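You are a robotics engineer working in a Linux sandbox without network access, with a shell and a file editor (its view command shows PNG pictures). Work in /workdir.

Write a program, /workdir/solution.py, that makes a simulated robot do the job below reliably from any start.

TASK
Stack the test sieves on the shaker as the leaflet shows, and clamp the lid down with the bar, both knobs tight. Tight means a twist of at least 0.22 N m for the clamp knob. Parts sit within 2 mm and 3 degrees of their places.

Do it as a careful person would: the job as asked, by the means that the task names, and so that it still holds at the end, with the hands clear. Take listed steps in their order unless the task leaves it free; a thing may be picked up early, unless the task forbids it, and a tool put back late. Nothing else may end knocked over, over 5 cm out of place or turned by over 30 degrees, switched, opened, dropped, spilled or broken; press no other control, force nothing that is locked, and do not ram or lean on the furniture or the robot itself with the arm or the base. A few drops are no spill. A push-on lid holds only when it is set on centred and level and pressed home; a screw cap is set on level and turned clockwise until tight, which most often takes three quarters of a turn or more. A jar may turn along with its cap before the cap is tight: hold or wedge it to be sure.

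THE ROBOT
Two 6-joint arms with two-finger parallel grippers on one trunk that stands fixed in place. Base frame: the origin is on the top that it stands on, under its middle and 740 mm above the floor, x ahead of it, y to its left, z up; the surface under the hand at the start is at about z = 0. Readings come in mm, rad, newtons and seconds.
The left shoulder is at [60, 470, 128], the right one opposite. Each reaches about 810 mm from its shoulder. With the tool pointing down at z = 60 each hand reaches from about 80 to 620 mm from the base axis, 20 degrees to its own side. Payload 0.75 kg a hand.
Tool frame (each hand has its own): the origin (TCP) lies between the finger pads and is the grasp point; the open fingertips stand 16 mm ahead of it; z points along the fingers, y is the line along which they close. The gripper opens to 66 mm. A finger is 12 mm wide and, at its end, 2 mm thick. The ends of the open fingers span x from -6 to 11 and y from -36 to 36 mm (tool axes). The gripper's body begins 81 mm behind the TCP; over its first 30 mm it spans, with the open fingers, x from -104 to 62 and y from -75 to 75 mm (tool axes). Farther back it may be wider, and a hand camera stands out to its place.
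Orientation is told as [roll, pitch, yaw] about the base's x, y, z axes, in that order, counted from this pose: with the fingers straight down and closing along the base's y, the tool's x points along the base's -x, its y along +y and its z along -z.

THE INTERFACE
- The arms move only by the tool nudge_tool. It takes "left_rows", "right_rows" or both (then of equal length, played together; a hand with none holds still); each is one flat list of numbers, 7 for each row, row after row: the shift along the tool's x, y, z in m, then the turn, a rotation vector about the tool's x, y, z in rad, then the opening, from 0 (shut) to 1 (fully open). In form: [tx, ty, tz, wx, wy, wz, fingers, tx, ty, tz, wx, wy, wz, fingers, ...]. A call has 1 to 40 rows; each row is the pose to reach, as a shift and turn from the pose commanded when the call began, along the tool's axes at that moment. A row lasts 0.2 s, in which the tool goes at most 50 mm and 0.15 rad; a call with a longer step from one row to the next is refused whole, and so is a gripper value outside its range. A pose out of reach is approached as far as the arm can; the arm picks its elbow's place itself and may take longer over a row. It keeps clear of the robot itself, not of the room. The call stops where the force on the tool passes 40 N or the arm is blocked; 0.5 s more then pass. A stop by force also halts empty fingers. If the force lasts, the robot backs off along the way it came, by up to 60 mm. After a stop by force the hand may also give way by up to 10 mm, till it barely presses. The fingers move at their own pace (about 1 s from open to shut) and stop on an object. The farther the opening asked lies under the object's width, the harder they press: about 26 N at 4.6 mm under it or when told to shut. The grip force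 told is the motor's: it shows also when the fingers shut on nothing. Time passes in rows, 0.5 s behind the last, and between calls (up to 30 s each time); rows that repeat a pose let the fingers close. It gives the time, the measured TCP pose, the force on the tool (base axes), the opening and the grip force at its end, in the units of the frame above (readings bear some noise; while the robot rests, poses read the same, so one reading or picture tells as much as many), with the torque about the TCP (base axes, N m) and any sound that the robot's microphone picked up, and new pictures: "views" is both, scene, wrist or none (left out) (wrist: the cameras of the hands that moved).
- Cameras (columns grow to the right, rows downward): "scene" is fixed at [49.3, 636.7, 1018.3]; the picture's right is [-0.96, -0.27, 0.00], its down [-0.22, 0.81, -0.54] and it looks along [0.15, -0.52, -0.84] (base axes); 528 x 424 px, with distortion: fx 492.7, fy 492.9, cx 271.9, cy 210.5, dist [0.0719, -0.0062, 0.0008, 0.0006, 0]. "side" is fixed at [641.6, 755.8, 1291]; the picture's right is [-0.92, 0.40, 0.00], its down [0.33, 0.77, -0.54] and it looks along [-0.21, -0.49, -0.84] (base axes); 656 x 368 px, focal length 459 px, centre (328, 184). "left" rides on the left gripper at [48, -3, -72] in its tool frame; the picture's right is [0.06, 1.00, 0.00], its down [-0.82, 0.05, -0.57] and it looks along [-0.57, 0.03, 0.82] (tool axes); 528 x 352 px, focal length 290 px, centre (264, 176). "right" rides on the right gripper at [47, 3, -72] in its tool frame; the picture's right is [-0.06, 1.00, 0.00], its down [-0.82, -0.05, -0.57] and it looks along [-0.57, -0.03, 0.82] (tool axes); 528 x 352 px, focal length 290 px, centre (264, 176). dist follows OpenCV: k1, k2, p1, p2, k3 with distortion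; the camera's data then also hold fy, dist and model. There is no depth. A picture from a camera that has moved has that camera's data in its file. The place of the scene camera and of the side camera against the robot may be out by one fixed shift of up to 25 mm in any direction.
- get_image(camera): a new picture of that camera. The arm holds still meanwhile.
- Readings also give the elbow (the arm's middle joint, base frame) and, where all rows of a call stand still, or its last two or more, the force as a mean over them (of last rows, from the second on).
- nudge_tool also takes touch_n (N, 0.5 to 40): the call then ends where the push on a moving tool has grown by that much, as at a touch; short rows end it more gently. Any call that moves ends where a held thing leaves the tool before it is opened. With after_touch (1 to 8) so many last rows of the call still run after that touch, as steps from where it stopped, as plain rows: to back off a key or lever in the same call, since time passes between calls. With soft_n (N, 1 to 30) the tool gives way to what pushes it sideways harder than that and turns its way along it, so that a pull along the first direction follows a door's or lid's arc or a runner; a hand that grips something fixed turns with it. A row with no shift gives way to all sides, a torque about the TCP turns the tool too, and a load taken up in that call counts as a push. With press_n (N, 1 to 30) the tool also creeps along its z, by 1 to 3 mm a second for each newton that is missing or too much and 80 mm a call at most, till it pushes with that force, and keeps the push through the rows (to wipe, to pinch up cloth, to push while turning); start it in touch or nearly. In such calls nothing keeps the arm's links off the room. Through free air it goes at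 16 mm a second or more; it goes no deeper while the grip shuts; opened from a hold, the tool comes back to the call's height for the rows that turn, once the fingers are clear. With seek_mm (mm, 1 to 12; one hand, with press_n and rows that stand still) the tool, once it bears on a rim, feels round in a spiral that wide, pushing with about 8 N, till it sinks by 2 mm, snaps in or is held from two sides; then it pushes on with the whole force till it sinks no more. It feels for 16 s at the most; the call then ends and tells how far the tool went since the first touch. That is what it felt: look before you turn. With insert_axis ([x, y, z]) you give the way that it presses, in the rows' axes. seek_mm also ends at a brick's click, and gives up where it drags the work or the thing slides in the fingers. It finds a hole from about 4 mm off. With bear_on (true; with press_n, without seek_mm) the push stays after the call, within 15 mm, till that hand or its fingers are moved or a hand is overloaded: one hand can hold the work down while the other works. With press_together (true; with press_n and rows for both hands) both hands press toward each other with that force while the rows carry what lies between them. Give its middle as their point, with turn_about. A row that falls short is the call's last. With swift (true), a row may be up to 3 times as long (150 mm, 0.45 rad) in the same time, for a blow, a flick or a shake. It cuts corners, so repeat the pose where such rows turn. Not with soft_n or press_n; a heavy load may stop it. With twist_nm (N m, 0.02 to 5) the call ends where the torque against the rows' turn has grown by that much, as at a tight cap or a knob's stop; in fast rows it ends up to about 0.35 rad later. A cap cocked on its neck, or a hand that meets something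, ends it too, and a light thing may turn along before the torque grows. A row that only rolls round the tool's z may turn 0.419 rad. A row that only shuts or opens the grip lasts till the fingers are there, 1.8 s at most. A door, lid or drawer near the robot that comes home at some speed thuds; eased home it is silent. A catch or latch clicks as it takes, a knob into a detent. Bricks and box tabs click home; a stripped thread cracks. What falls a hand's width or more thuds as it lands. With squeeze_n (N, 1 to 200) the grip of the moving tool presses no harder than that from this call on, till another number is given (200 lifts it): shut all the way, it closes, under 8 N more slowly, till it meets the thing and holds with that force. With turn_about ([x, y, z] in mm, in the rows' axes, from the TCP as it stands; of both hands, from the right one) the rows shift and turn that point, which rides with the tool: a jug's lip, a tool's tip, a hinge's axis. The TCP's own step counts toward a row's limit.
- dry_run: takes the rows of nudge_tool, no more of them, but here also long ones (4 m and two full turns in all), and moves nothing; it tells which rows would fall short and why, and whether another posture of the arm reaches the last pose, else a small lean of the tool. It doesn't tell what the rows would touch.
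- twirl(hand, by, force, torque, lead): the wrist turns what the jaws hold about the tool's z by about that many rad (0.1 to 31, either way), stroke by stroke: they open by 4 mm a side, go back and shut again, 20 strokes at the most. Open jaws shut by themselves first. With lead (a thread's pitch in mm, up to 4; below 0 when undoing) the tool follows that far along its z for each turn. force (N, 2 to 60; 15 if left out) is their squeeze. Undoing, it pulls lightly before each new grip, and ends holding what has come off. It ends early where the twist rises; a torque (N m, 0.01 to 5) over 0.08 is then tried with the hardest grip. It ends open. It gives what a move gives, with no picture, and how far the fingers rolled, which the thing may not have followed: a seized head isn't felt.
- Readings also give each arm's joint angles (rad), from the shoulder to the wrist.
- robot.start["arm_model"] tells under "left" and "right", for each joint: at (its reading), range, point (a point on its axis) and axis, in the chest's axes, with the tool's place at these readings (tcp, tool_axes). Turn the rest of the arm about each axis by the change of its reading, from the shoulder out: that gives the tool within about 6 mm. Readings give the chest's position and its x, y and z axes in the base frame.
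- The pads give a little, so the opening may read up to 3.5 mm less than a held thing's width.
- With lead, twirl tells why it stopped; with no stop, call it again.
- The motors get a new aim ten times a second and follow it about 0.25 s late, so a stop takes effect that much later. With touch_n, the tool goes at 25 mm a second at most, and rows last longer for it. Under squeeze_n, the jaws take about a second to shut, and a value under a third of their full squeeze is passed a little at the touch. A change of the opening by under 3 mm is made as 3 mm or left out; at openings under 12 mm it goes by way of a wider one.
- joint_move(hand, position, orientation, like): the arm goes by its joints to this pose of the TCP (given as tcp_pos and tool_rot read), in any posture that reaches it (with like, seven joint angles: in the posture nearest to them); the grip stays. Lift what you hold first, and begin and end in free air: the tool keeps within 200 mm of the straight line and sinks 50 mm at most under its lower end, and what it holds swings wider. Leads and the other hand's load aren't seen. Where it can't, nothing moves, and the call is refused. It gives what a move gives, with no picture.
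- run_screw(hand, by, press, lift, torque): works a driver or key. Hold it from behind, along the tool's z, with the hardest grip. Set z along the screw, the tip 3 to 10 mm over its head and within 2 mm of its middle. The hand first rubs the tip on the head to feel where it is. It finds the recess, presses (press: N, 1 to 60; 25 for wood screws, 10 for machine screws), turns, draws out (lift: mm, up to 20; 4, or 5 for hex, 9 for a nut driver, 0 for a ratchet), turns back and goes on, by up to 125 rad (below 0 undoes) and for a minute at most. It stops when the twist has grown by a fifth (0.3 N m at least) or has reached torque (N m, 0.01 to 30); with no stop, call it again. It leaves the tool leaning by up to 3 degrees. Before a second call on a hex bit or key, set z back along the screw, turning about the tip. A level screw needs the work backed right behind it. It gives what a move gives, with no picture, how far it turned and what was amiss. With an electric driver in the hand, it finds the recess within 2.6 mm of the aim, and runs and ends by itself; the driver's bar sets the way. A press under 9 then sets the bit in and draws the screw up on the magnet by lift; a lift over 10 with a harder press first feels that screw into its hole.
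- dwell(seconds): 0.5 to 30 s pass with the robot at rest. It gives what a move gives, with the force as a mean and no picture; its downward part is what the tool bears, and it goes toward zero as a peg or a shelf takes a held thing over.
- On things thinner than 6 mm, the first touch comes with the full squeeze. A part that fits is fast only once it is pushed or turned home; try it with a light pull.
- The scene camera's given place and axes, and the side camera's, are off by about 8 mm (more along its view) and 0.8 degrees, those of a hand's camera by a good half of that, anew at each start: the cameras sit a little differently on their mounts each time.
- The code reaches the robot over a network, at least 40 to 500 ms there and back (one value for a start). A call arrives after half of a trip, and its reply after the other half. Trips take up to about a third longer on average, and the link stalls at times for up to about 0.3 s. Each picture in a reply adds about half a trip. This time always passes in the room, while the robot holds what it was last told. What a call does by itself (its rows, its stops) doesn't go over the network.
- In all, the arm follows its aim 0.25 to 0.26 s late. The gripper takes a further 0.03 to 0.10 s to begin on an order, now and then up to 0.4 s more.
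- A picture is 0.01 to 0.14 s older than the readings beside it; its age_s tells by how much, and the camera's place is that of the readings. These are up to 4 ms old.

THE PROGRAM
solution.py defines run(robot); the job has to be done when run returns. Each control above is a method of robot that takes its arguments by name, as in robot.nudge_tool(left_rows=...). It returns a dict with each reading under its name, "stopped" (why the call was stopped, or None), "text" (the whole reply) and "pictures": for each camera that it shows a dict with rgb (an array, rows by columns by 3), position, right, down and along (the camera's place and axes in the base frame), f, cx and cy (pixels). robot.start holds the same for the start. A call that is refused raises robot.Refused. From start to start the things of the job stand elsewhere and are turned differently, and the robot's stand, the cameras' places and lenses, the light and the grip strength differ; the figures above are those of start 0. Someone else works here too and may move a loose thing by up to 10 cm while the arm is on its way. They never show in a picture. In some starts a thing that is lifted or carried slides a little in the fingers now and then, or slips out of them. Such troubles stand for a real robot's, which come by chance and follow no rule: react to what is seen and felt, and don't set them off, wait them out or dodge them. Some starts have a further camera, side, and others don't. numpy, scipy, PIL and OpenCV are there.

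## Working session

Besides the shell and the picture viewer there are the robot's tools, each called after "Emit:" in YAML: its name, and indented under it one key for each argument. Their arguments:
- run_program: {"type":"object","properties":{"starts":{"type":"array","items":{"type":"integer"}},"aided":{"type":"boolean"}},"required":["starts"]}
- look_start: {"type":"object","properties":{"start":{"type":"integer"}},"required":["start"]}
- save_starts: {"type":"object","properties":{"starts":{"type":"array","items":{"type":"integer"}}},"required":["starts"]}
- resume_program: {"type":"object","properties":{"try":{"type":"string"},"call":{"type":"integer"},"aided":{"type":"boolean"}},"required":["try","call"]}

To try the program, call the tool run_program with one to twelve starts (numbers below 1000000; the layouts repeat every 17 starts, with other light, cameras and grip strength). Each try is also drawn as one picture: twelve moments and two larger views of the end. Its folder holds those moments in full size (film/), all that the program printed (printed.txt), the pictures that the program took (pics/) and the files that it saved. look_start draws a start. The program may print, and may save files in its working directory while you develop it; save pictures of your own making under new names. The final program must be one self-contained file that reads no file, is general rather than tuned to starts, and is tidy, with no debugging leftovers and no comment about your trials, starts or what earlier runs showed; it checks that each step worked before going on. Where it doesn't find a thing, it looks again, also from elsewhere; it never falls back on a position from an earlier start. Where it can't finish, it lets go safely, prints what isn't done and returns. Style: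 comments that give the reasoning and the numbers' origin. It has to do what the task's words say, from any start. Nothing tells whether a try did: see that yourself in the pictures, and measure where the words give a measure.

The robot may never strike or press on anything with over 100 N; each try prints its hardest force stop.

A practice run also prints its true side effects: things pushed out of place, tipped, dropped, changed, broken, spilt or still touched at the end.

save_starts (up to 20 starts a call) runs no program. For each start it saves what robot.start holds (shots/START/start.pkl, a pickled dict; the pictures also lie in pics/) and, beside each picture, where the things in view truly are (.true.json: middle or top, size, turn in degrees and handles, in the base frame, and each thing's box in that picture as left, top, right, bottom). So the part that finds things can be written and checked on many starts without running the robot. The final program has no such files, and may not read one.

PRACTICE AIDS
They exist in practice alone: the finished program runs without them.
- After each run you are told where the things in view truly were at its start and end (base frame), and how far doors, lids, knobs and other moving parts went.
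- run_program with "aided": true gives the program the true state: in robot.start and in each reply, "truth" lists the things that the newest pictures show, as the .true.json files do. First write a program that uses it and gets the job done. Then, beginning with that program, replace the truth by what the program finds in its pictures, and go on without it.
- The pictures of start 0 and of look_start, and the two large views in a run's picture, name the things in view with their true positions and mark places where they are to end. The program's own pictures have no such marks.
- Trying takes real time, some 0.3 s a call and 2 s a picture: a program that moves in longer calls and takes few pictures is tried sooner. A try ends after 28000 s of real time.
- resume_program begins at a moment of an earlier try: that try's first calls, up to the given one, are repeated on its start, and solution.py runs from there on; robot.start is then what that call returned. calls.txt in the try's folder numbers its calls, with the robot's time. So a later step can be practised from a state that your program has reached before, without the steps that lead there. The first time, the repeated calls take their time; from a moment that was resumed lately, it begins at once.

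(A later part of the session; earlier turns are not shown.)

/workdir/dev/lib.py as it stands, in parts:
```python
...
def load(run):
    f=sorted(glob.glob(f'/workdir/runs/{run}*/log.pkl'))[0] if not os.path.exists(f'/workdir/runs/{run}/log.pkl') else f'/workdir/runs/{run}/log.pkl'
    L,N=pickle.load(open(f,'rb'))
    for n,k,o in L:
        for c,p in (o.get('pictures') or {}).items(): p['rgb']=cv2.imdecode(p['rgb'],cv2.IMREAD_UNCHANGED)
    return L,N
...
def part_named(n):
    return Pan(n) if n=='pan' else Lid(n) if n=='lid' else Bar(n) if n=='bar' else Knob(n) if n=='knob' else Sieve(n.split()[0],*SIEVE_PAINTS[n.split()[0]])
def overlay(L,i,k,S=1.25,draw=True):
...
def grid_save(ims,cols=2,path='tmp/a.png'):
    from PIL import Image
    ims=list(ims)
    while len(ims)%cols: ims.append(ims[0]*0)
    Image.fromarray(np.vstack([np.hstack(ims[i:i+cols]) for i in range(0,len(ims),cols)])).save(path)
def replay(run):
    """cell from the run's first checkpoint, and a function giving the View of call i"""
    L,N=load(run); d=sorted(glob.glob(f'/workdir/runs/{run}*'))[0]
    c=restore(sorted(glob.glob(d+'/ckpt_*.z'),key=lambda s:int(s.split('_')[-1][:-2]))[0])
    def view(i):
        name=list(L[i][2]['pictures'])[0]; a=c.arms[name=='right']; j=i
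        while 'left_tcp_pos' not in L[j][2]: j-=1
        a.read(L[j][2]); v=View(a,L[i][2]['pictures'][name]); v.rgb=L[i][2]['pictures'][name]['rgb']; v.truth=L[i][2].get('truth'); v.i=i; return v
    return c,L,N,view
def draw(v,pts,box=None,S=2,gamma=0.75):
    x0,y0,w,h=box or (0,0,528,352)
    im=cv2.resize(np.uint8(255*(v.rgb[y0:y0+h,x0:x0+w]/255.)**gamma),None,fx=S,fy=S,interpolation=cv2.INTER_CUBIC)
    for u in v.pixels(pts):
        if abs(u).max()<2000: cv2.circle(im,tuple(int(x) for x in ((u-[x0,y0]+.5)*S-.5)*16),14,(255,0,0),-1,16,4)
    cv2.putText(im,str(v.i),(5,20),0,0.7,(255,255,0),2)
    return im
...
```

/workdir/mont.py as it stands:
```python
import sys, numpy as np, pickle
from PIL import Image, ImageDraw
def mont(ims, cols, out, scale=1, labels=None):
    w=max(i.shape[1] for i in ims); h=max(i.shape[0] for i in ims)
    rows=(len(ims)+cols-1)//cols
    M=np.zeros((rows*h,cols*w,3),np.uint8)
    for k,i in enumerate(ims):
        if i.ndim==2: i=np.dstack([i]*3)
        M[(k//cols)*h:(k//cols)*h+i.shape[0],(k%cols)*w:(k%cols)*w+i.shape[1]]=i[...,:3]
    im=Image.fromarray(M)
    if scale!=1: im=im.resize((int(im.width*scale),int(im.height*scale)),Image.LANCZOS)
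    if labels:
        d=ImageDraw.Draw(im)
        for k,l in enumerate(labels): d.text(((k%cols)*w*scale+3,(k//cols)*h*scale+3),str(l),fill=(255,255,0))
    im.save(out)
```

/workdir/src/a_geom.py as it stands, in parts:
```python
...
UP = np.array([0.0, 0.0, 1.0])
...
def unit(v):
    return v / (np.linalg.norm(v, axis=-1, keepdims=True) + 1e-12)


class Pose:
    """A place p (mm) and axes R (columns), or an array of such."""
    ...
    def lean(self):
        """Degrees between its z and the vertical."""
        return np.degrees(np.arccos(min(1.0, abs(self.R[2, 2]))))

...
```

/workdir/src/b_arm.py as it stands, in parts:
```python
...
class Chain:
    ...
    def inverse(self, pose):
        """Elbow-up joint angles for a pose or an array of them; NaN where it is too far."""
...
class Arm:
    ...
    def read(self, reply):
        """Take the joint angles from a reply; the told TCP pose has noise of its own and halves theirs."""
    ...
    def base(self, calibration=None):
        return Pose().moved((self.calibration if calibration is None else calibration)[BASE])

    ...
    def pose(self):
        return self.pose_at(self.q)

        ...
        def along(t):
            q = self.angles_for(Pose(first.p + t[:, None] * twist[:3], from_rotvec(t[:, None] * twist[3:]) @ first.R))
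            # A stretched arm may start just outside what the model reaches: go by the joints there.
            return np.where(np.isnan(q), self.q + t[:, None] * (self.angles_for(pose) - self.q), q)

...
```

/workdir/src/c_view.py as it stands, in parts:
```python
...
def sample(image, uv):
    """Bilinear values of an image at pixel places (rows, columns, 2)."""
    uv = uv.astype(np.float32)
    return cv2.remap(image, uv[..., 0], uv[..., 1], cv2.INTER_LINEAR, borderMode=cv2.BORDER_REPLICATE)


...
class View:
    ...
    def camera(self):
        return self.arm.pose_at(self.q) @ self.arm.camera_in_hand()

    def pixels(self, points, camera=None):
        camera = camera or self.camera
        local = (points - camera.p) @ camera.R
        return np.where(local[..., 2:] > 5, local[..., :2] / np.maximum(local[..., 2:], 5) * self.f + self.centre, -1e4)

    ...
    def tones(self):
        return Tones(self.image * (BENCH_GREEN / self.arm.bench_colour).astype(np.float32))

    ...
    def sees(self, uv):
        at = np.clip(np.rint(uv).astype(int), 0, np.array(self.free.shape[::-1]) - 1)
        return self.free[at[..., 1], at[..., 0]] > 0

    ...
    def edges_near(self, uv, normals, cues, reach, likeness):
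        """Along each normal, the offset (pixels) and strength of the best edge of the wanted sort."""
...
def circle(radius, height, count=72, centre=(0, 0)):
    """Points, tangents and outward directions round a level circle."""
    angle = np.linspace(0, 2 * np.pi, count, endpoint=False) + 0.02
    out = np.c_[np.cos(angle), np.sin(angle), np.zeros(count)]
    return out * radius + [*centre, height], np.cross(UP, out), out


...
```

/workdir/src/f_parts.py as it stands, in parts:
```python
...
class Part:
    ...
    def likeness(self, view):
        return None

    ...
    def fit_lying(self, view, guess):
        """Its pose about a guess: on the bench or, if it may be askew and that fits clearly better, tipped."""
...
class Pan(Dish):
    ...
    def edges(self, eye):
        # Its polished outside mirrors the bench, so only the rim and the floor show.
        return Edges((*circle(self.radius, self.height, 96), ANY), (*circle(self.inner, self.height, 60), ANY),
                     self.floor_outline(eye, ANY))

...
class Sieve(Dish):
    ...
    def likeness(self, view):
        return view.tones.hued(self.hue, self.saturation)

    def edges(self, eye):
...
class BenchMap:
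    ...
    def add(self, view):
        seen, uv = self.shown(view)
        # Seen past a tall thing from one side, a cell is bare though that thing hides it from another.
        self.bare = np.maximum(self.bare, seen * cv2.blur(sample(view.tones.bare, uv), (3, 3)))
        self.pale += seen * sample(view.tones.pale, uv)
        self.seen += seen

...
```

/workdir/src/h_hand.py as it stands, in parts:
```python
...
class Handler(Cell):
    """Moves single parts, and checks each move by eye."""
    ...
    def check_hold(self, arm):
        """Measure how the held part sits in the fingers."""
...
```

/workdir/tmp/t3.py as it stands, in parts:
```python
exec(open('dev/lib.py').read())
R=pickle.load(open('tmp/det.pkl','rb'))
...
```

```bash
cd /workdir && grep -h 'hold\|PLAN' runs/026_start25/say.txt | tail -24 | cut -c1-170; echo; grep ' pan ' runs/026_start31/say.txt | cut -c1-150
```

```text
[237] PLAN red sieve 24.15 24.15 right tilt 20 to [  0.   0. 122.]
[249]   hold  [57. 62.] w 2.0 [-0.54  0.37 -0.25  0.43  0.26 -0.4 ] share 0.66
[254]   hold SLID [33. 52.] w 1.7 [-1.04 -0.17  0.3   0.82  4.48  2.02] share 0.68
[262] PLAN green sieve 24.1 24.1 left tilt 20 to [  0.   0. 142.]
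[276]   hold SLID [17. 29.] w 3.1 [ 0.97 -0.19  0.2  -0.22 -4.31 -0.89] share 0.56
[281]   hold  [23. 25.] w 2.4 [-0.06 -0.05  0.21 -0.06  0.02 -0.25] share 0.43
[293] PLAN green sieve 18.95 18.95 left tilt 20 to [  0.   0. 142.]
[305]   hold SLID [20. 28.] w 3.1 [-1.5  -0.16  8.33 -0.02 -1.76 -0.04] share 0.42
[318] PLAN green sieve 21.13 21.13 left tilt 20 to [  0.   0. 142.]
[330]   hold SLID [17. 27.] w 2.0 [-2.05 -0.07  6.84  0.04 -1.71  0.11] share 0.42
[341] PLAN green sieve 19.74 19.74 left tilt 20 to [  0.   0. 142.]
[352]   hold SLID [15. 27.] w 2.4 [-1.44 -0.    5.36 -0.13 -1.38 -0.46] share 0.4
[361] PLAN green sieve 22.83 22.83 left tilt 20 to [  0.   0. 142.]
[372]   hold  [23. 27.] w 3.1 [-0.22 -0.26 -0.11 -0.35 -0.12 -0.24] share 0.43
[381] PLAN green sieve 20.01 20.01 left tilt 20 to [  0.   0. 142.]
[390]   hold  [22. 25.] w 3.1 [-0.17 -0.26 -0.04 -0.35  0.06 -0.39] share 0.44
[400] PLAN green sieve 21.37 21.37 left tilt 20 to [  0.   0. 142.]
[410]   hold  [23. 29.] w 3.1 [ 0.13 -0.28  0.27 -0.01  0.59  0.38] share 0.43
[422] PLAN green sieve 21.32 21.32 left tilt 20 to [  0.   0. 142.]
[436]   hold SLID [18. 25.] w 1.7 [-1.18  0.04  4.87 -0.01  1.11 -0.03] share 0.4
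[446] PLAN green sieve 21.3 21.3 left tilt 20 to [  0.   0. 142.]
[457]   hold  [20. 25.] w 3.1 [ 0.06 -0.31 -0.06 -0.02 -0.36  0.08] share 0.4
[467] PLAN green sieve 21.37 21.37 left tilt 20 to [  0.   0. 142.]
[479]   hold  [21. 27.] w 3.1 [-0.01 -0.3  -0.28  0.14  0.48  0.18] share 0.43

[32]       pan [46.04 71.36  0.34] lean 0.04 share 0.36 iv 1.0 ag 0.79 br 0.44 new
[32]       pan [226.5   70.45   0.14] lean 0.03 share 0.43 iv 0.78 ag 0.7 br 0.37 new
[32]       pan [-38.    79.19   0.17] lean 0.03 share 0.31 iv 1.0 ag 0.73 br 0.5 new
[32]       pan [233.14 114.68   0.02] lean 0.02 share 0.41 iv 1.0 ag 0.95 br 0.36 new
[32]       pan [-408.74  214.63   -0.05] lean 0.02 share 0.13 iv 0.7 ag 0.98 br 0.44 new
[32]       pan [-409.49  349.45   -0.03] lean 0.02 share 0.17 iv 0.81 ag 0.98 br 0.35 new
[32]       pan [-408.99  304.7    -0.05] lean 0.02 share 0.12 iv 0.84 ag 0.98 br 0.3 new
[32]       pan [-409.38  273.59    0.01] lean 0.02 share 0.11 iv 0.85 ag 0.99 br 0.3 new
[32]       pan [-39.37  72.51  -0.13] lean 0.01 share 0.36 iv 1.0 ag 0.91 br 0.5 new
[32]       pan [12.67 85.86  0.2 ] lean 0.03 share 0.24 iv 0.94 ag 0.71 br 0.41 new
[32]       pan [219.99 -66.72  -0.08] lean 0.01 share 0.37 iv 0.78 ag 0.93 br 0.31 new
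[32]       pan [43.56 89.79  0.02] lean 0.04 share 0.45 iv 0.51 ag 0.53 br 0.45 new
[32]       pan [229.55  85.57   0.03] lean 0.04 share 0.34 iv 0.51 ag 0.61 br 0.53 new
[32]       pan [41.75 69.61 -0.45] lean 0.02 share 0.33 iv 1.0 ag 0.81 br 0.51 new
[32]       pan [-139.9   139.16   -2.55] lean 0.14 share 0.61 iv 1.0 ag 0.15 br 1.0 new
[32]       pan [-407.94  146.16   -0.09] lean 0.02 share 0.18 iv 0.7 ag 0.93 br 0.36 new
[32]       pan [-30.44  92.74  -0.18] lean 0.01 share 0.32 iv 0.69 ag 0.59 br 0.56 new
[60]       pan [  50.37 -244.07    0.93] lean 0.05 share 0.57 iv 0.75 ag 1.0 br 1.0 new
[60]       pan [-100.47 -431.74    0.28] lean 0.02 share 0.54 iv 0.45 ag 0.68 br 1.0 new
[60]       pan [-184.36 -164.2     0.3 ] lean 0.06 share 0.81 iv 0.69 ag 0.0 br 0.83 new
[60]       pan [-42.16 -74.91  -0.04] lean 0.02 share 0.19 iv 0.78 ag 0.84 br 0.63 new
[60]       pan [  50.96 -243.84    2.34] lean 0.23 share 0.56 iv 1.0 ag 1.0 br 0.98 new
[60]       pan [ 327.42 -558.53   -0.37] lean 0.03 share 0.42 iv 0.57 ag 0.35 br 0.65 new
[60]       pan [ -99.33 -435.14   -0.13] lean 0.02 share 0.4 iv 1.0 ag 0.1 br 1.0 new
[60]       pan [ 214.75 -234.23    0.02] lean 0.03 share 0.26 iv 1.0 ag 0.92 br 0.43 new
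[60]       pan [  50.82 -243.93    1.42] lean 0.08 share 0.55 iv 0.92 ag 1.0 br 1.0 new
[60]       pan [ 45.44 -74.28  -0.11] lean 0.01 share 0.3 iv 0.73 ag 0.73 br 0.69 new
[60]       pan [220.02 -66.21   0.11] lean 0.02 share 0.36 iv 0.54 ag 1.0 br 0.4 new
[60]       pan [-43.58 -70.69   0.03] lean 0.07 share 0.27 iv 1.0 ag 0.84 br 0.49 new
[60]       pan [-101.4  -442.75   -1.62] lean 0.19 share 0.42 iv 0.93 ag 0.24 br 1.0 new
[60]       pan [ 326.13 -554.97   -0.73] lean 0.21 share 0.44 iv 0.97 ag 0.34 br 0.56 new
[60]       pan [ 416.47 -676.19    0.24] lean 0.1 share 0.35 iv 0.46 ag 1.0 br 0.37 new
[60]       pan [  50.39 -243.94    1.92] lean 0.13 share 0.53 iv 1.0 ag 1.0 br 0.9 new
[60]       pan [221.47  64.18   0.11] lean 0.06 share 0.36 iv 0.4 ag 0.99 br 0.0 new
[60]       pan [-104.82 -426.15    0.11] lean 0.02 share 0.43 iv 0.44 ag 0.14 br 1.0 new
[60]       pan [ 47.43 -68.92  -0.1 ] lean 0.03 share 0.27 iv 1.0 ag 0.79 br 0.38 new
[60]       pan [  50.25 -244.29    1.77] lean 0.12 share 0.56 iv 1.0 ag 1.0 br 0.86 new
[60]       pan [-64.83 -77.14   0.03] lean 0.01 share 0.15 iv 0.52 ag 0.3 br 0.94 new
[60]       pan [ 210.73 -233.74   -0.36] lean 0.03 share 0.33 iv 0.84 ag 0.7 br 0.51 new
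[60]       pan [-184.37 -164.55   -1.6 ] lean 0.06 share 0.65 iv 1.0 ag 0.0 br 1.0 new
[63]       pan [45.14 63.91 -0.38] lean 0.05 share 0.32 iv 1.0 ag 0.82 br 0.35 new
[63]       pan [231.45 116.61   0.06] lean 0.02 share 0.34 iv 1.0 ag 0.96 br 0.41 new
[63]       pan [229.73  75.98  -0.41] lean 0.08 share 0.41 iv 0.76 ag 0.85 br 0.34 new
[63]       pan [-45.23  82.38  -0.36] lean 0.05 share 0.34 iv 1.0 ag 0.52 br 0.53 new
[65]       pan [ 210.11 -134.16    0.27] lean 0.04 share 0.44 iv 0.59 ag 0.74 br 0.63 new
[65]       pan [-38.12 -72.56  -0.5 ] lean 0.02 share 0.39 iv 1.0 ag 0.93 br 0.49 new
[65]       pan [-39.88  73.61  -0.22] lean 0.03 share 0.38 iv 1.0 ag 0.89 br 0.46 new
[65]       pan [  50.78 -225.04   -0.08] lean 0.01 share 0.6 iv 0.53 ag 0.24 br 0.87 new
[67]       pan [-19.46 766.93   0.01] lean 0.01 share 0.14 iv 0.49 ag 0.33 br 0.87 new
[67]       pan [409.42 779.2    0.03] lean 0.02 share 0.29 iv 0.54 ag 0.97 br 0.47 new
[67]       pan [201.83 137.34   0.07] lean 0.04 share 0.31 iv 0.61 ag 0.25 br 0.85 new
[67]       pan [386.54 777.3   -0.07] lean 0.02 share 0.2 iv 0.68 ag 0.66 br 0.4 new
[69]       pan [-414.3   191.8     0.04] lean 0.01 share 0.17 iv 0.48 ag 0.92 br 0.46 new
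[69]       pan [-414.74  226.32   -0.02] lean 0.01 share 0.14 iv 0.66 ag 0.94 br 0.37 new
[69]       pan [-414.95  253.49    0.06] lean 0.01 share 0.12 iv 0.84 ag 0.97 br 0.31 new
[72]       pan [  50.46 -243.44    1.25] lean 0.02 share 0.53 iv 0.76 ag 1.0 br 0.99 new
[72]       pan [-100.18 -430.44    0.05] lean 0.0 share 0.39 iv 0.47 ag 0.65 br 1.0 new
[72]       pan [-42.12 -67.54   0.09] lean 0.03 share 0.27 iv 0.76 ag 0.83 br 0.37 new
[72]       pan [-184.27 -163.59   -0.41] lean 0.03 share 0.74 iv 0.65 ag 0.0 br 0.84 new
[74]       pan [-100.44 -442.45   -1.97] lean 0.21 share 0.5 iv 0.87 ag 0.28 br 1.0 new
[74]       pan [ 329.04 -557.23   -0.21] lean 0.08 share 0.43 iv 0.86 ag 0.45 br 0.61 new
[74]       pan [ 417.99 -676.19    0.21] lean 0.08 share 0.43 iv 0.41 ag 1.0 br 0.38 new
[74]       pan [ 297.13 -660.6    -0.18] lean 0.09 share 0.4 iv 1.0 ag 0.19 br 0.69 new
[77]       pan [  50.54 -243.97    1.48] lean 0.08 share 0.53 iv 0.85 ag 1.0 br 1.0 new
[77]       pan [229.64 124.94  -0.05] lean 0.05 share 0.34 iv 0.57 ag 0.97 br 0.61 new
[77]       pan [ 43.9  -75.49  -0.1 ] lean 0.03 share 0.28 iv 1.0 ag 0.74 br 0.51 new
[77]       pan [-47.74 -75.61  -0.2 ] lean 0.04 share 0.22 iv 1.0 ag 0.67 br 0.52 new
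[79]       pan [  50.98 -243.84    2.22] lean 0.03 share 0.55 iv 1.0 ag 1.0 br 1.0 new
[79]       pan [ 42.54 -76.34  -0.01] lean 0.02 share 0.32 iv 0.64 ag 0.77 br 0.64 new
[79]       pan [-108.79 -422.92    0.09] lean 0.04 share 0.33 iv 0.42 ag 0.2 br 0.99 new
[79]       pan [ 42.19 -48.56  -0.02] lean 0.01 share 0.34 iv 0.7 ag 0.73 br 0.35 new
[84]       pan [-140.47  139.64   -0.77] lean 0.09 share 0.76 iv 0.56 ag 0.33 br 1.0 new
[84]       pan [229.94 124.36   0.08] lean 0.04 share 0.41 iv 0.58 ag 0.95 br 0.52 new
[84]       pan [-41.17  77.83   0.26] lean 0.06 share 0.29 iv 0.77 ag 0.81 br 0.61 new
[84]       pan [338.86 120.81   0.01] lean 0.05 share 0.4 iv 0.83 ag 0.83 br 0.45 new
[87]       pan [  52.29 -249.15    0.81] lean 0.39 share 0.57 iv 0.76 ag 0.97 br 0.95 new
[87]       pan [-47.24  76.24   0.35] lean 0.03 share 0.26 iv 1.0 ag 0.65 br 0.53 new
[87]       pan [ 42.09 -80.4    0.11] lean 0.02 share 0.36 iv 1.0 ag 0.72 br 0.46 new
[87]       pan [-407.87  296.74    0.01] lean 0.01 share 0.06 iv 0.6 ag 1.0 br 0.35 new
[93]       pan [  45.34 -243.     -0.08] lean 0.03 share 0.27 iv 0.48 ag 0.37 br 0.98 new
[93]       pan [ 325.45 -560.68   -0.02] lean 0.02 share 0.39 iv 0.49 ag 0.42 br 0.46 new
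[93]       pan [-304.25 -765.96    0.05] lean 0.01 share 0.19 iv 0.38 ag 0.45 br 0.75 new
[93]       pan [-105.15 -436.22   -1.45] lean 0.02 share 0.28 iv 1.0 ag 0.0 br 1.0 new
[95]       pan [  50.56 -244.05    2.17] lean 0.16 share 0.49 iv 1.0 ag 1.0 br 1.0 new
[95]       pan [-51.33 -75.5   -0.43] lean 0.04 share 0.21 iv 1.0 ag 0.58 br 0.58 new
[95]       pan [ 43.93 -74.54  -0.  ] lean 0.03 share 0.34 iv 0.69 ag 0.78 br 0.56 new
[95]       pan [ 219.79 -237.07    0.11] lean 0.01 share 0.29 iv 1.0 ag 0.77 br 0.45 new
[97]       pan [  51.69 -242.15    0.38] lean 0.03 share 0.57 iv 0.48 ag 1.0 br 1.0 new
[97]       pan [ 229.46 -234.22    0.12] lean 0.01 share 0.2 iv 0.65 ag 1.0 br 0.51 new
[97]       pan [ 261.82 -247.28   -0.02] lean 0.02 share 0.15 iv 0.49 ag 0.65 br 0.51 new
[97]       pan [ 399.97 -609.89    0.06] lean 0.04 share 0.12 iv 1.0 ag 1.0 br 0.32 new
[99]       pan [  51.53 -244.04   -0.02] lean 0.08 share 0.55 iv 0.6 ag 1.0 br 0.8 new
[99]       pan [40.74 89.27 -0.41] lean 0.04 share 0.34 iv 1.0 ag 0.62 br 0.61 new
[99]       pan [ 210.84 -227.28   -0.23] lean 0.05 share 0.29 iv 0.89 ag 0.89 br 0.57 new
[99]       pan [ 49.48 -75.63  -0.12] lean 0.05 share 0.25 iv 1.0 ag 0.75 br 0.55 new
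```

```bash
cd /workdir && cat > tmp/v4.py <<'E'
exec(open('dev/lib.py').read())
ims=[]
c,L,N,view=replay('026_start31')
p=Pan('pan'); g=Pose([50.5,-244,0])
for i in (79,95):
    v=view(i); f=p.fit_lying(v,g); u=v.pixels(g.p+14*UP); x0,y0=int(np.clip(u[0]-66,0,528-132)),int(np.clip(u[1]-44,0,352-88))
    e=p.edges(f.pose.inverse()(v.camera.p[None])[0])
    ims+=[draw(v,np.zeros((0,3)),(x0,y0,132,88),4,1),draw(v,f.pose(e.points),(x0,y0,132,88),4,1)]
c,L,N,view=replay('026_start25')
for i in (281,372):
    k=[k for t,j,k in N if t=='fit' and j==i][0]
    ims+=[overlay(L,i,k,1,False),overlay(L,i,k,1)]
grid_save(ims,2)
E
python tmp/v4.py
```

```text
(no output)
```

View /workdir/tmp/a.png

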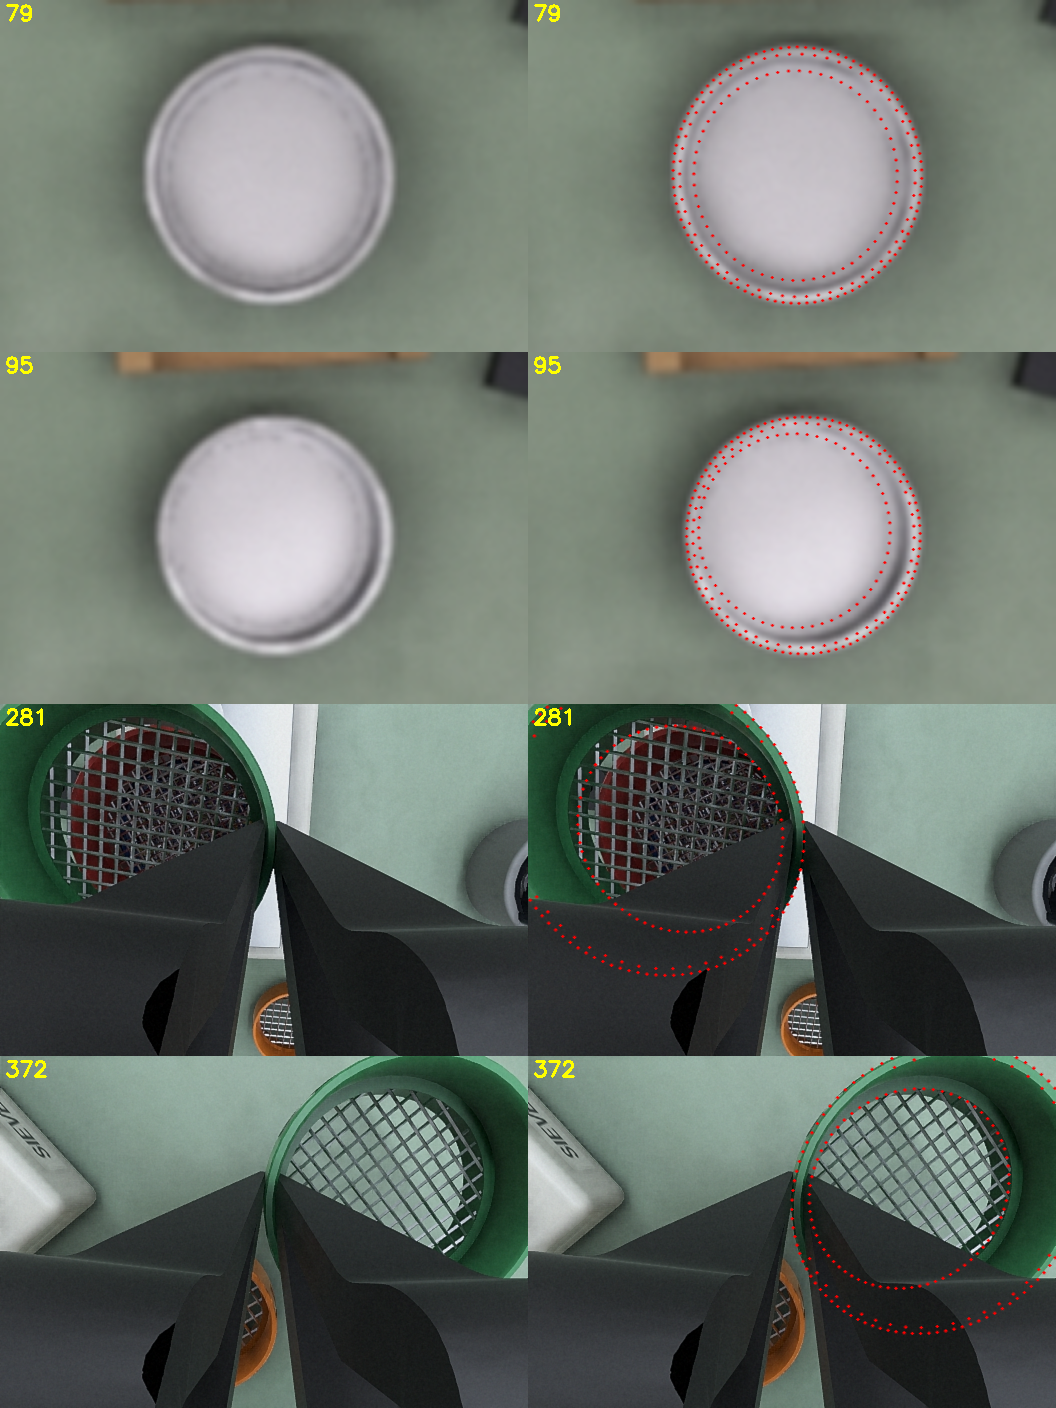

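```bash
cd /workdir && cat > dev/collect.py <<'E'
"""collect.py RUN... : close-up fits (hold, inspect) into tmp/close/RUN.pkl"""
exec(open('dev/lib.py').read())
os.makedirs('tmp/close',exist_ok=True)
for d in sys.argv[1:]:
    run=os.path.basename(d.rstrip('/'))
    if os.path.exists(f'tmp/close/{run}.pkl') or not glob.glob(d+'/ckpt_*.z'): continue
    c,L,N,view=replay(run); sh=(c.arms[0].base().p+c.arms[1].base().p)/2*[1,1,0]; out=[]
    for t,i,k in N:
        if t!='fit' or k['kind'] not in('hold','inspect'): continue
        v=view(i); a=v.arm; P=Pose(*k['pose']); mid=P(np.array([[0,0,part_named(k['part']).height/2]]))[0]-sh
        T=min(v.truth or [None],key=lambda t:np.linalg.norm(np.array(t['centre'])-mid) if t else 0)
        out.append(dict(k,run=run,i=i,png=cv2.imencode('.png',v.rgb)[1],f=v.f,centre=v.centre,free=np.packbits(v.free),bench=a.bench_colour,hand=(a.pose.p,a.pose.R),truth=T,shift=sh,width=a.width))
    pickle.dump(out,open(f'tmp/close/{run}.pkl','wb')); print(run,len(out))
E
cat >> dev/lib.py <<'E'
class CloseView(View):
    def __init__(s,r):
        s.rgb=cv2.imdecode(r['png'],cv2.IMREAD_UNCHANGED); s.image=cv2.GaussianBlur(s.rgb.astype('f'),(0,0),0.7); s.f=r['f']; s.centre=r['centre']
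        s.free=np.unpackbits(r['free']).reshape(352,528); s.overheads={}; s.i=r['i']; s.cam=Pose(*r['cam']); s.arm=type('A',(),dict(bench_colour=r['bench']))
    camera=property(lambda s:s.cam)
def closeups(kind=None,part=None):
    for f in sorted(glob.glob('/workdir/tmp/close/*.pkl')):
        for r in pickle.load(open(f,'rb')):
            if (not kind or r['kind']==kind) and (not part or any(p in r['part'] for p in part.split())): yield r
E
python dev/collect.py runs/023* runs/024* runs/026*; python - <<'E'
exec(open('/workdir/dev/lib.py').read())
r=next(closeups('hold','green')); print(r['truth'])
E
```

```text
023_start1 42
023_start3 27
023_start4 34
023_start5 42
023_start6 30
023_start7 45
023_start8 25
023_start9 29
024_start10 0
024_start11 41
024_start12 36
024_start13 39
024_start3 50
024_start6 47
024_start8 29
024_start9 43
026_start19 39
026_start20 46
026_start25 33
026_start26 40
026_start27 43
026_start31 0
026_start32 26
026_start33 37
{'name': 'test sieve', 'centre': [137.0, 248.0, 58.0], 'size': [81.0, 81.0, 27.0], 'yaw': -86.0, 'tilt': 0, 'foot_top_z': [44.0, 72.0]}
```

```bash
cd /workdir && cat >> dev/lib.py <<'E'
def matches(v,part,pose,reach=2):
    camera=v.camera; edges=part.edges(pose.inverse()(camera.p[None])[0]); points=pose(edges.points); uv=v.pixels(points)
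    normals=unit(v.pixels(points+0.1*edges.along@pose.R.T)-uv)[:,::-1]*[1,-1]; outward=v.pixels(points+0.1*edges.out@pose.R.T)-uv
    normals*=np.where((normals*outward).sum(1)<0,-1,1)[:,None]; seen=v.sees(uv)
    off,st=v.edges_near(uv[seen],normals[seen],edges.cues[seen],reach,part.likeness(v))
    return uv[seen],off,st,edges.points[seen]
def show_fit(v,part,pose,S=1.3,gamma=0.7,text=''):
    im=cv2.resize(np.uint8(255*(v.rgb/255.)**gamma),None,fx=S,fy=S,interpolation=cv2.INTER_CUBIC)
    for u,o,s,_ in zip(*matches(v,part,pose)):
        cv2.circle(im,tuple(int(x) for x in ((u+.5)*S-.5)*16),22,(255,255,0) if abs(o)<1 and s>4.3 else (255,0,255) if s>4.3 else (255,0,0),-1,16,4)
    cv2.putText(im,str(v.i)+text,(5,int(345*S)),0,0.6,(255,255,0),2); return im
def hold_fit(r,v=None):
    v=v or CloseView(r); part=part_named(r['part']); hand=Pose(*r['hand']); guess=Pose(*r['guess'])
    A=type('A',(),dict(held=part,pose=hand,hold=hand.inverse()@guess,look=lambda s:v,width=r['width'],name=r['arm']))()
    got=[]; globals()['note']=lambda *a,**k: got.append(k); log=[]; globals()['say']=lambda *a: log.append(a)
    try: Handler.check_hold(None,A)
    except Setback: pass
    return v,part,Pose(*got[0]['pose']),log[-1]
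E
cat > tmp/b1.py <<'E'
exec(open('dev/lib.py').read())
S={}
for r in closeups('hold',sys.argv[1] if len(sys.argv)>1 else None):
    v,part,P,log=hold_fit(r); T=r['truth']
    if not T: continue
    e=P(np.array([[0,0,part.height/2]]))[0]-r['shift']-T['centre']
    if np.linalg.norm(e)>25: continue
    S.setdefault(part.name,[]).append((log[-1],P.lean()-T['tilt'],*e,bool(log[1]),r['run'][:3]+'_'+r['run'][9:],r['i'],T['tilt']))
for n,l in S.items():
    a=np.array([x[:6] for x in l],float)
    print('%-13s'%n,len(l),'share',np.percentile(a[:,0],[0,10,50]),'dtilt',np.percentile(abs(a[:,1]),[50,90,100]),'xy',np.percentile(np.hypot(a[:,2],a[:,3]),[50,90,100]),'z',np.percentile(a[:,4],[0,10,50,90,100]),'slid',int(a[:,5].sum()),[(x[6],x[7]) for x in l if abs(x[1])>2.5 or abs(x[4])>4][:5])
E
time python tmp/b1.py
cat > tmp/v5.py <<'E'
exec(open('dev/lib.py').read())
R=list(closeups('hold',sys.argv[1])); out=[]
for r in R:
    v,part,P,log=hold_fit(r); out.append((log[-1],r,v,part,P))
out.sort(key=lambda x:x[0]); seen=set(); ims=[]
for sh,r,v,part,P in out:
    if r['run'] in seen: continue
    seen.add(r['run']); ims.append(show_fit(v,part,P,1.0,text=' %s %.2f'%(r['run'],sh)))
grid_save(ims[:6],2)
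E
python tmp/v5.py "green orange"
```

```text
pan           48 share [0.7  0.76 0.83] dtilt [0.51 1.22 2.55] xy [ 2.47  6.65 10.13] z [-0.88 -0.66  0.19  1.45  3.07] slid 2 [('024_3', 104)]
purple sieve  52 share [0.51 0.61 0.74] dtilt [0.53 1.27 2.57] xy [2.06 7.26 9.49] z [-1.2  -0.69  0.38  1.06  1.33] slid 5 [('024_6', 147)]
yellow sieve  47 share [0.45 0.6  0.76] dtilt [0.48 1.16 2.07] xy [ 2.23  7.06 10.23] z [-2.6  -0.51  0.26  1.15  2.31] slid 1 []
blue sieve    51 share [0.59 0.68 0.76] dtilt [0.53 0.95 4.36] xy [2.31 6.66 9.76] z [-1.3  -0.7   0.14  1.43  2.32] slid 2 [('024_6', 207), ('026_20', 174)]
red sieve     56 share [0.55 0.6  0.68] dtilt [0.64 1.62 1.95] xy [ 2.37  7.23 10.18] z [-1.56 -0.94  0.32  1.62  3.06] slid 8 []
green sieve   57 share [0.4  0.43 0.6 ] dtilt [0.54 1.47 5.91] xy [2.25 6.88 9.99] z [-7.85 -1.22  0.21  0.91  1.44] slid 6 [('026_25', 276), ('026_25', 281), ('026_25', 305), ('026_25', 330), ('026_25', 352)]
orange sieve  45 share [0.38 0.54 0.64] dtilt [0.45 0.78 1.56] xy [2.11 6.52 9.81] z [-1.08 -0.73  0.22  0.86  2.06] slid 0 []
lid           62 share [0.7  0.78 0.88] dtilt [0.33 0.68 1.19] xy [2.71 6.53 9.4 ] z [-1.42 -0.59  0.36  1.19  1.62] slid 1 []
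bar           70 share [0.9  0.95 0.99] dtilt [0.44 0.9  1.72] xy [3.05 6.04 9.79] z [-1.05 -0.26  0.68  1.66  2.6 ] slid 0 []
knob          70 share [0.57 0.7  0.85] dtilt [0.37 0.68 4.62] xy [2.64 6.44 9.97] z [-1.13 -0.31  0.4   1.59  3.84] slid 1 [('024_3', 694), ('024_3', 719)]
real	1m43.339s
user	1m41.584s
sys	0m0.455s
```

View /workdir/tmp/a.png

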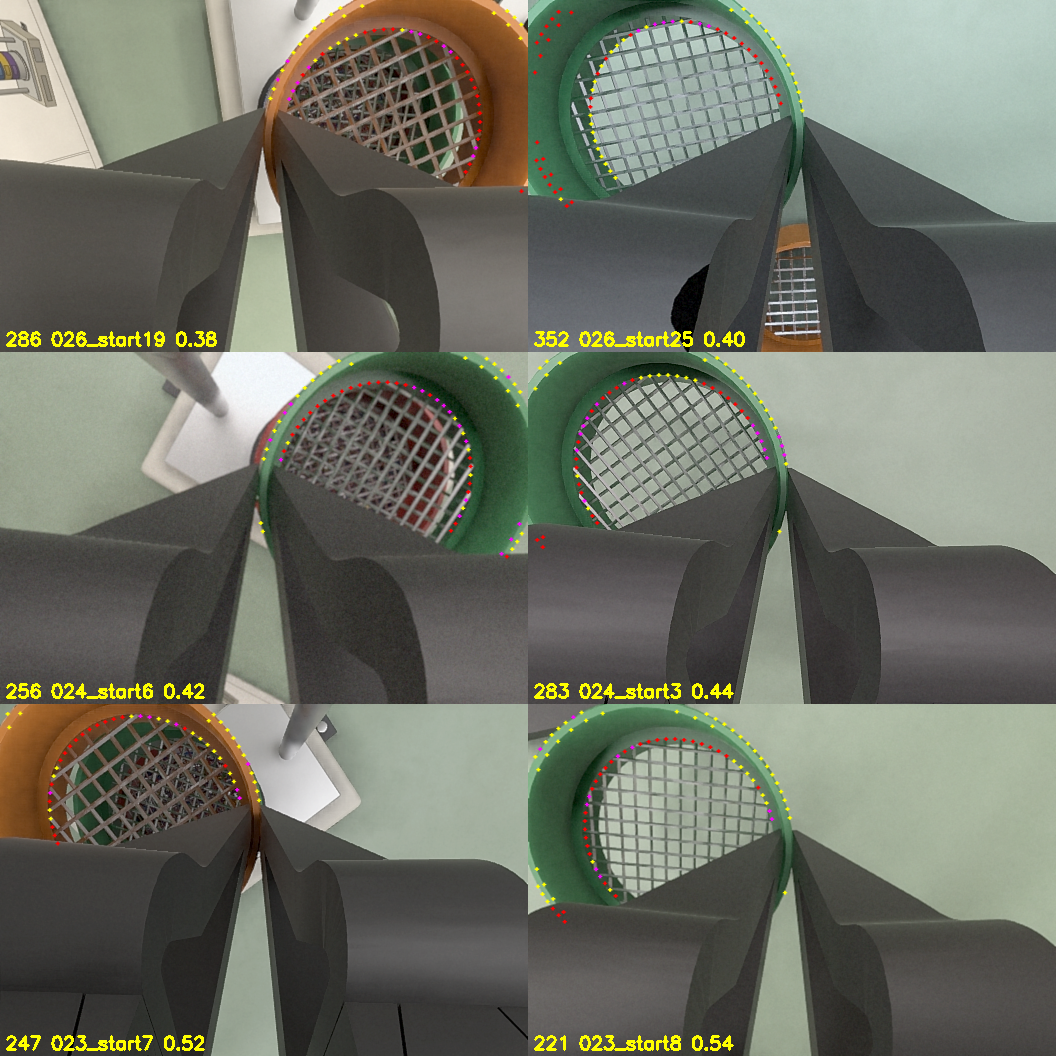

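```bash
cd /workdir && cat > tmp/b2.py <<'E'
exec(open('dev/lib.py').read())
from PIL import Image
rs=np.arange(30,41.6,0.2); zs=np.arange(-2,12,0.4); ims=[]
for name in ('purple','yellow','blue','red','green','orange','pan'):
    A=np.zeros((2,len(zs),len(rs))); n=np.zeros((len(zs),len(rs)))
    for r in closeups(None,name):
        if r['run']=='026_start25' or not r['truth']: continue
        v=CloseView(r); P=Pose(*r['pose']); part=part_named(r['part'])
        if abs(P.lean()-r['truth']['tilt'])>1.2: continue
        eye=P.inverse()(v.camera.p[None])[0]; like=part.likeness(v); like=v.tones.pale if like is None else like
        _,al,out=circle(1,0,72)
        pts=rs[None,:,None,None]*out+zs[:,None,None,None]*UP
        at=eye+(pts-eye)*((27-eye[2])/(pts[...,2:]-eye[2])); ok=np.hypot(at[...,0],at[...,1])<37
        at=eye+(pts-eye)*((8-eye[2])/(pts[...,2:]-eye[2])); ok&=(np.hypot(at[...,0],at[...,1])<34)|(pts[...,2]>6.5)
        uv=v.pixels(P(pts.reshape(-1,3))).reshape(len(zs),-1,2); uo=v.pixels(P((pts+0.1*out).reshape(-1,3))).reshape(uv.shape); d=unit(uo-uv)
        ok&=v.sees(uv).reshape(ok.shape)
        st=np.minimum(np.linalg.norm(sample(v.image,uv+0.7*d)-sample(v.image,uv-0.7*d),axis=-1),12).reshape(ok.shape)
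        lk=(sample(like,uv+1.5*d)-sample(like,uv-1.5*d)).reshape(ok.shape)
        A[0]+=(st*ok).sum(-1); A[1]+=(lk*ok).sum(-1); n+=ok.sum(-1)
    A/=np.maximum(n,200)
    row=[cv2.applyColorMap(np.uint8(np.clip(cv2.resize(a[::-1],None,fx=4.4,fy=7,interpolation=0)*k,0,255)),cv2.COLORMAP_JET)[...,::-1].copy() for a,k in zip(A,(24,500))]
    for im in row:
        cv2.putText(im,name,(2,14),0,0.5,(255,255,255),1)
        for R in (32,34,36,38,40): cv2.putText(im,str(R),(int((R-30+.1)/.2*4.4)-8,240),0,0.4,(255,255,255),1)
        for z in (0,4,8): cv2.putText(im,'-%d'%z,(0,int((zs[-1]-z+.2)/.4*7)+4),0,0.4,(255,255,255),1)
    ims+=row
grid_save(ims,4)
E
python tmp/b2.py
```

```text
(no output)
```

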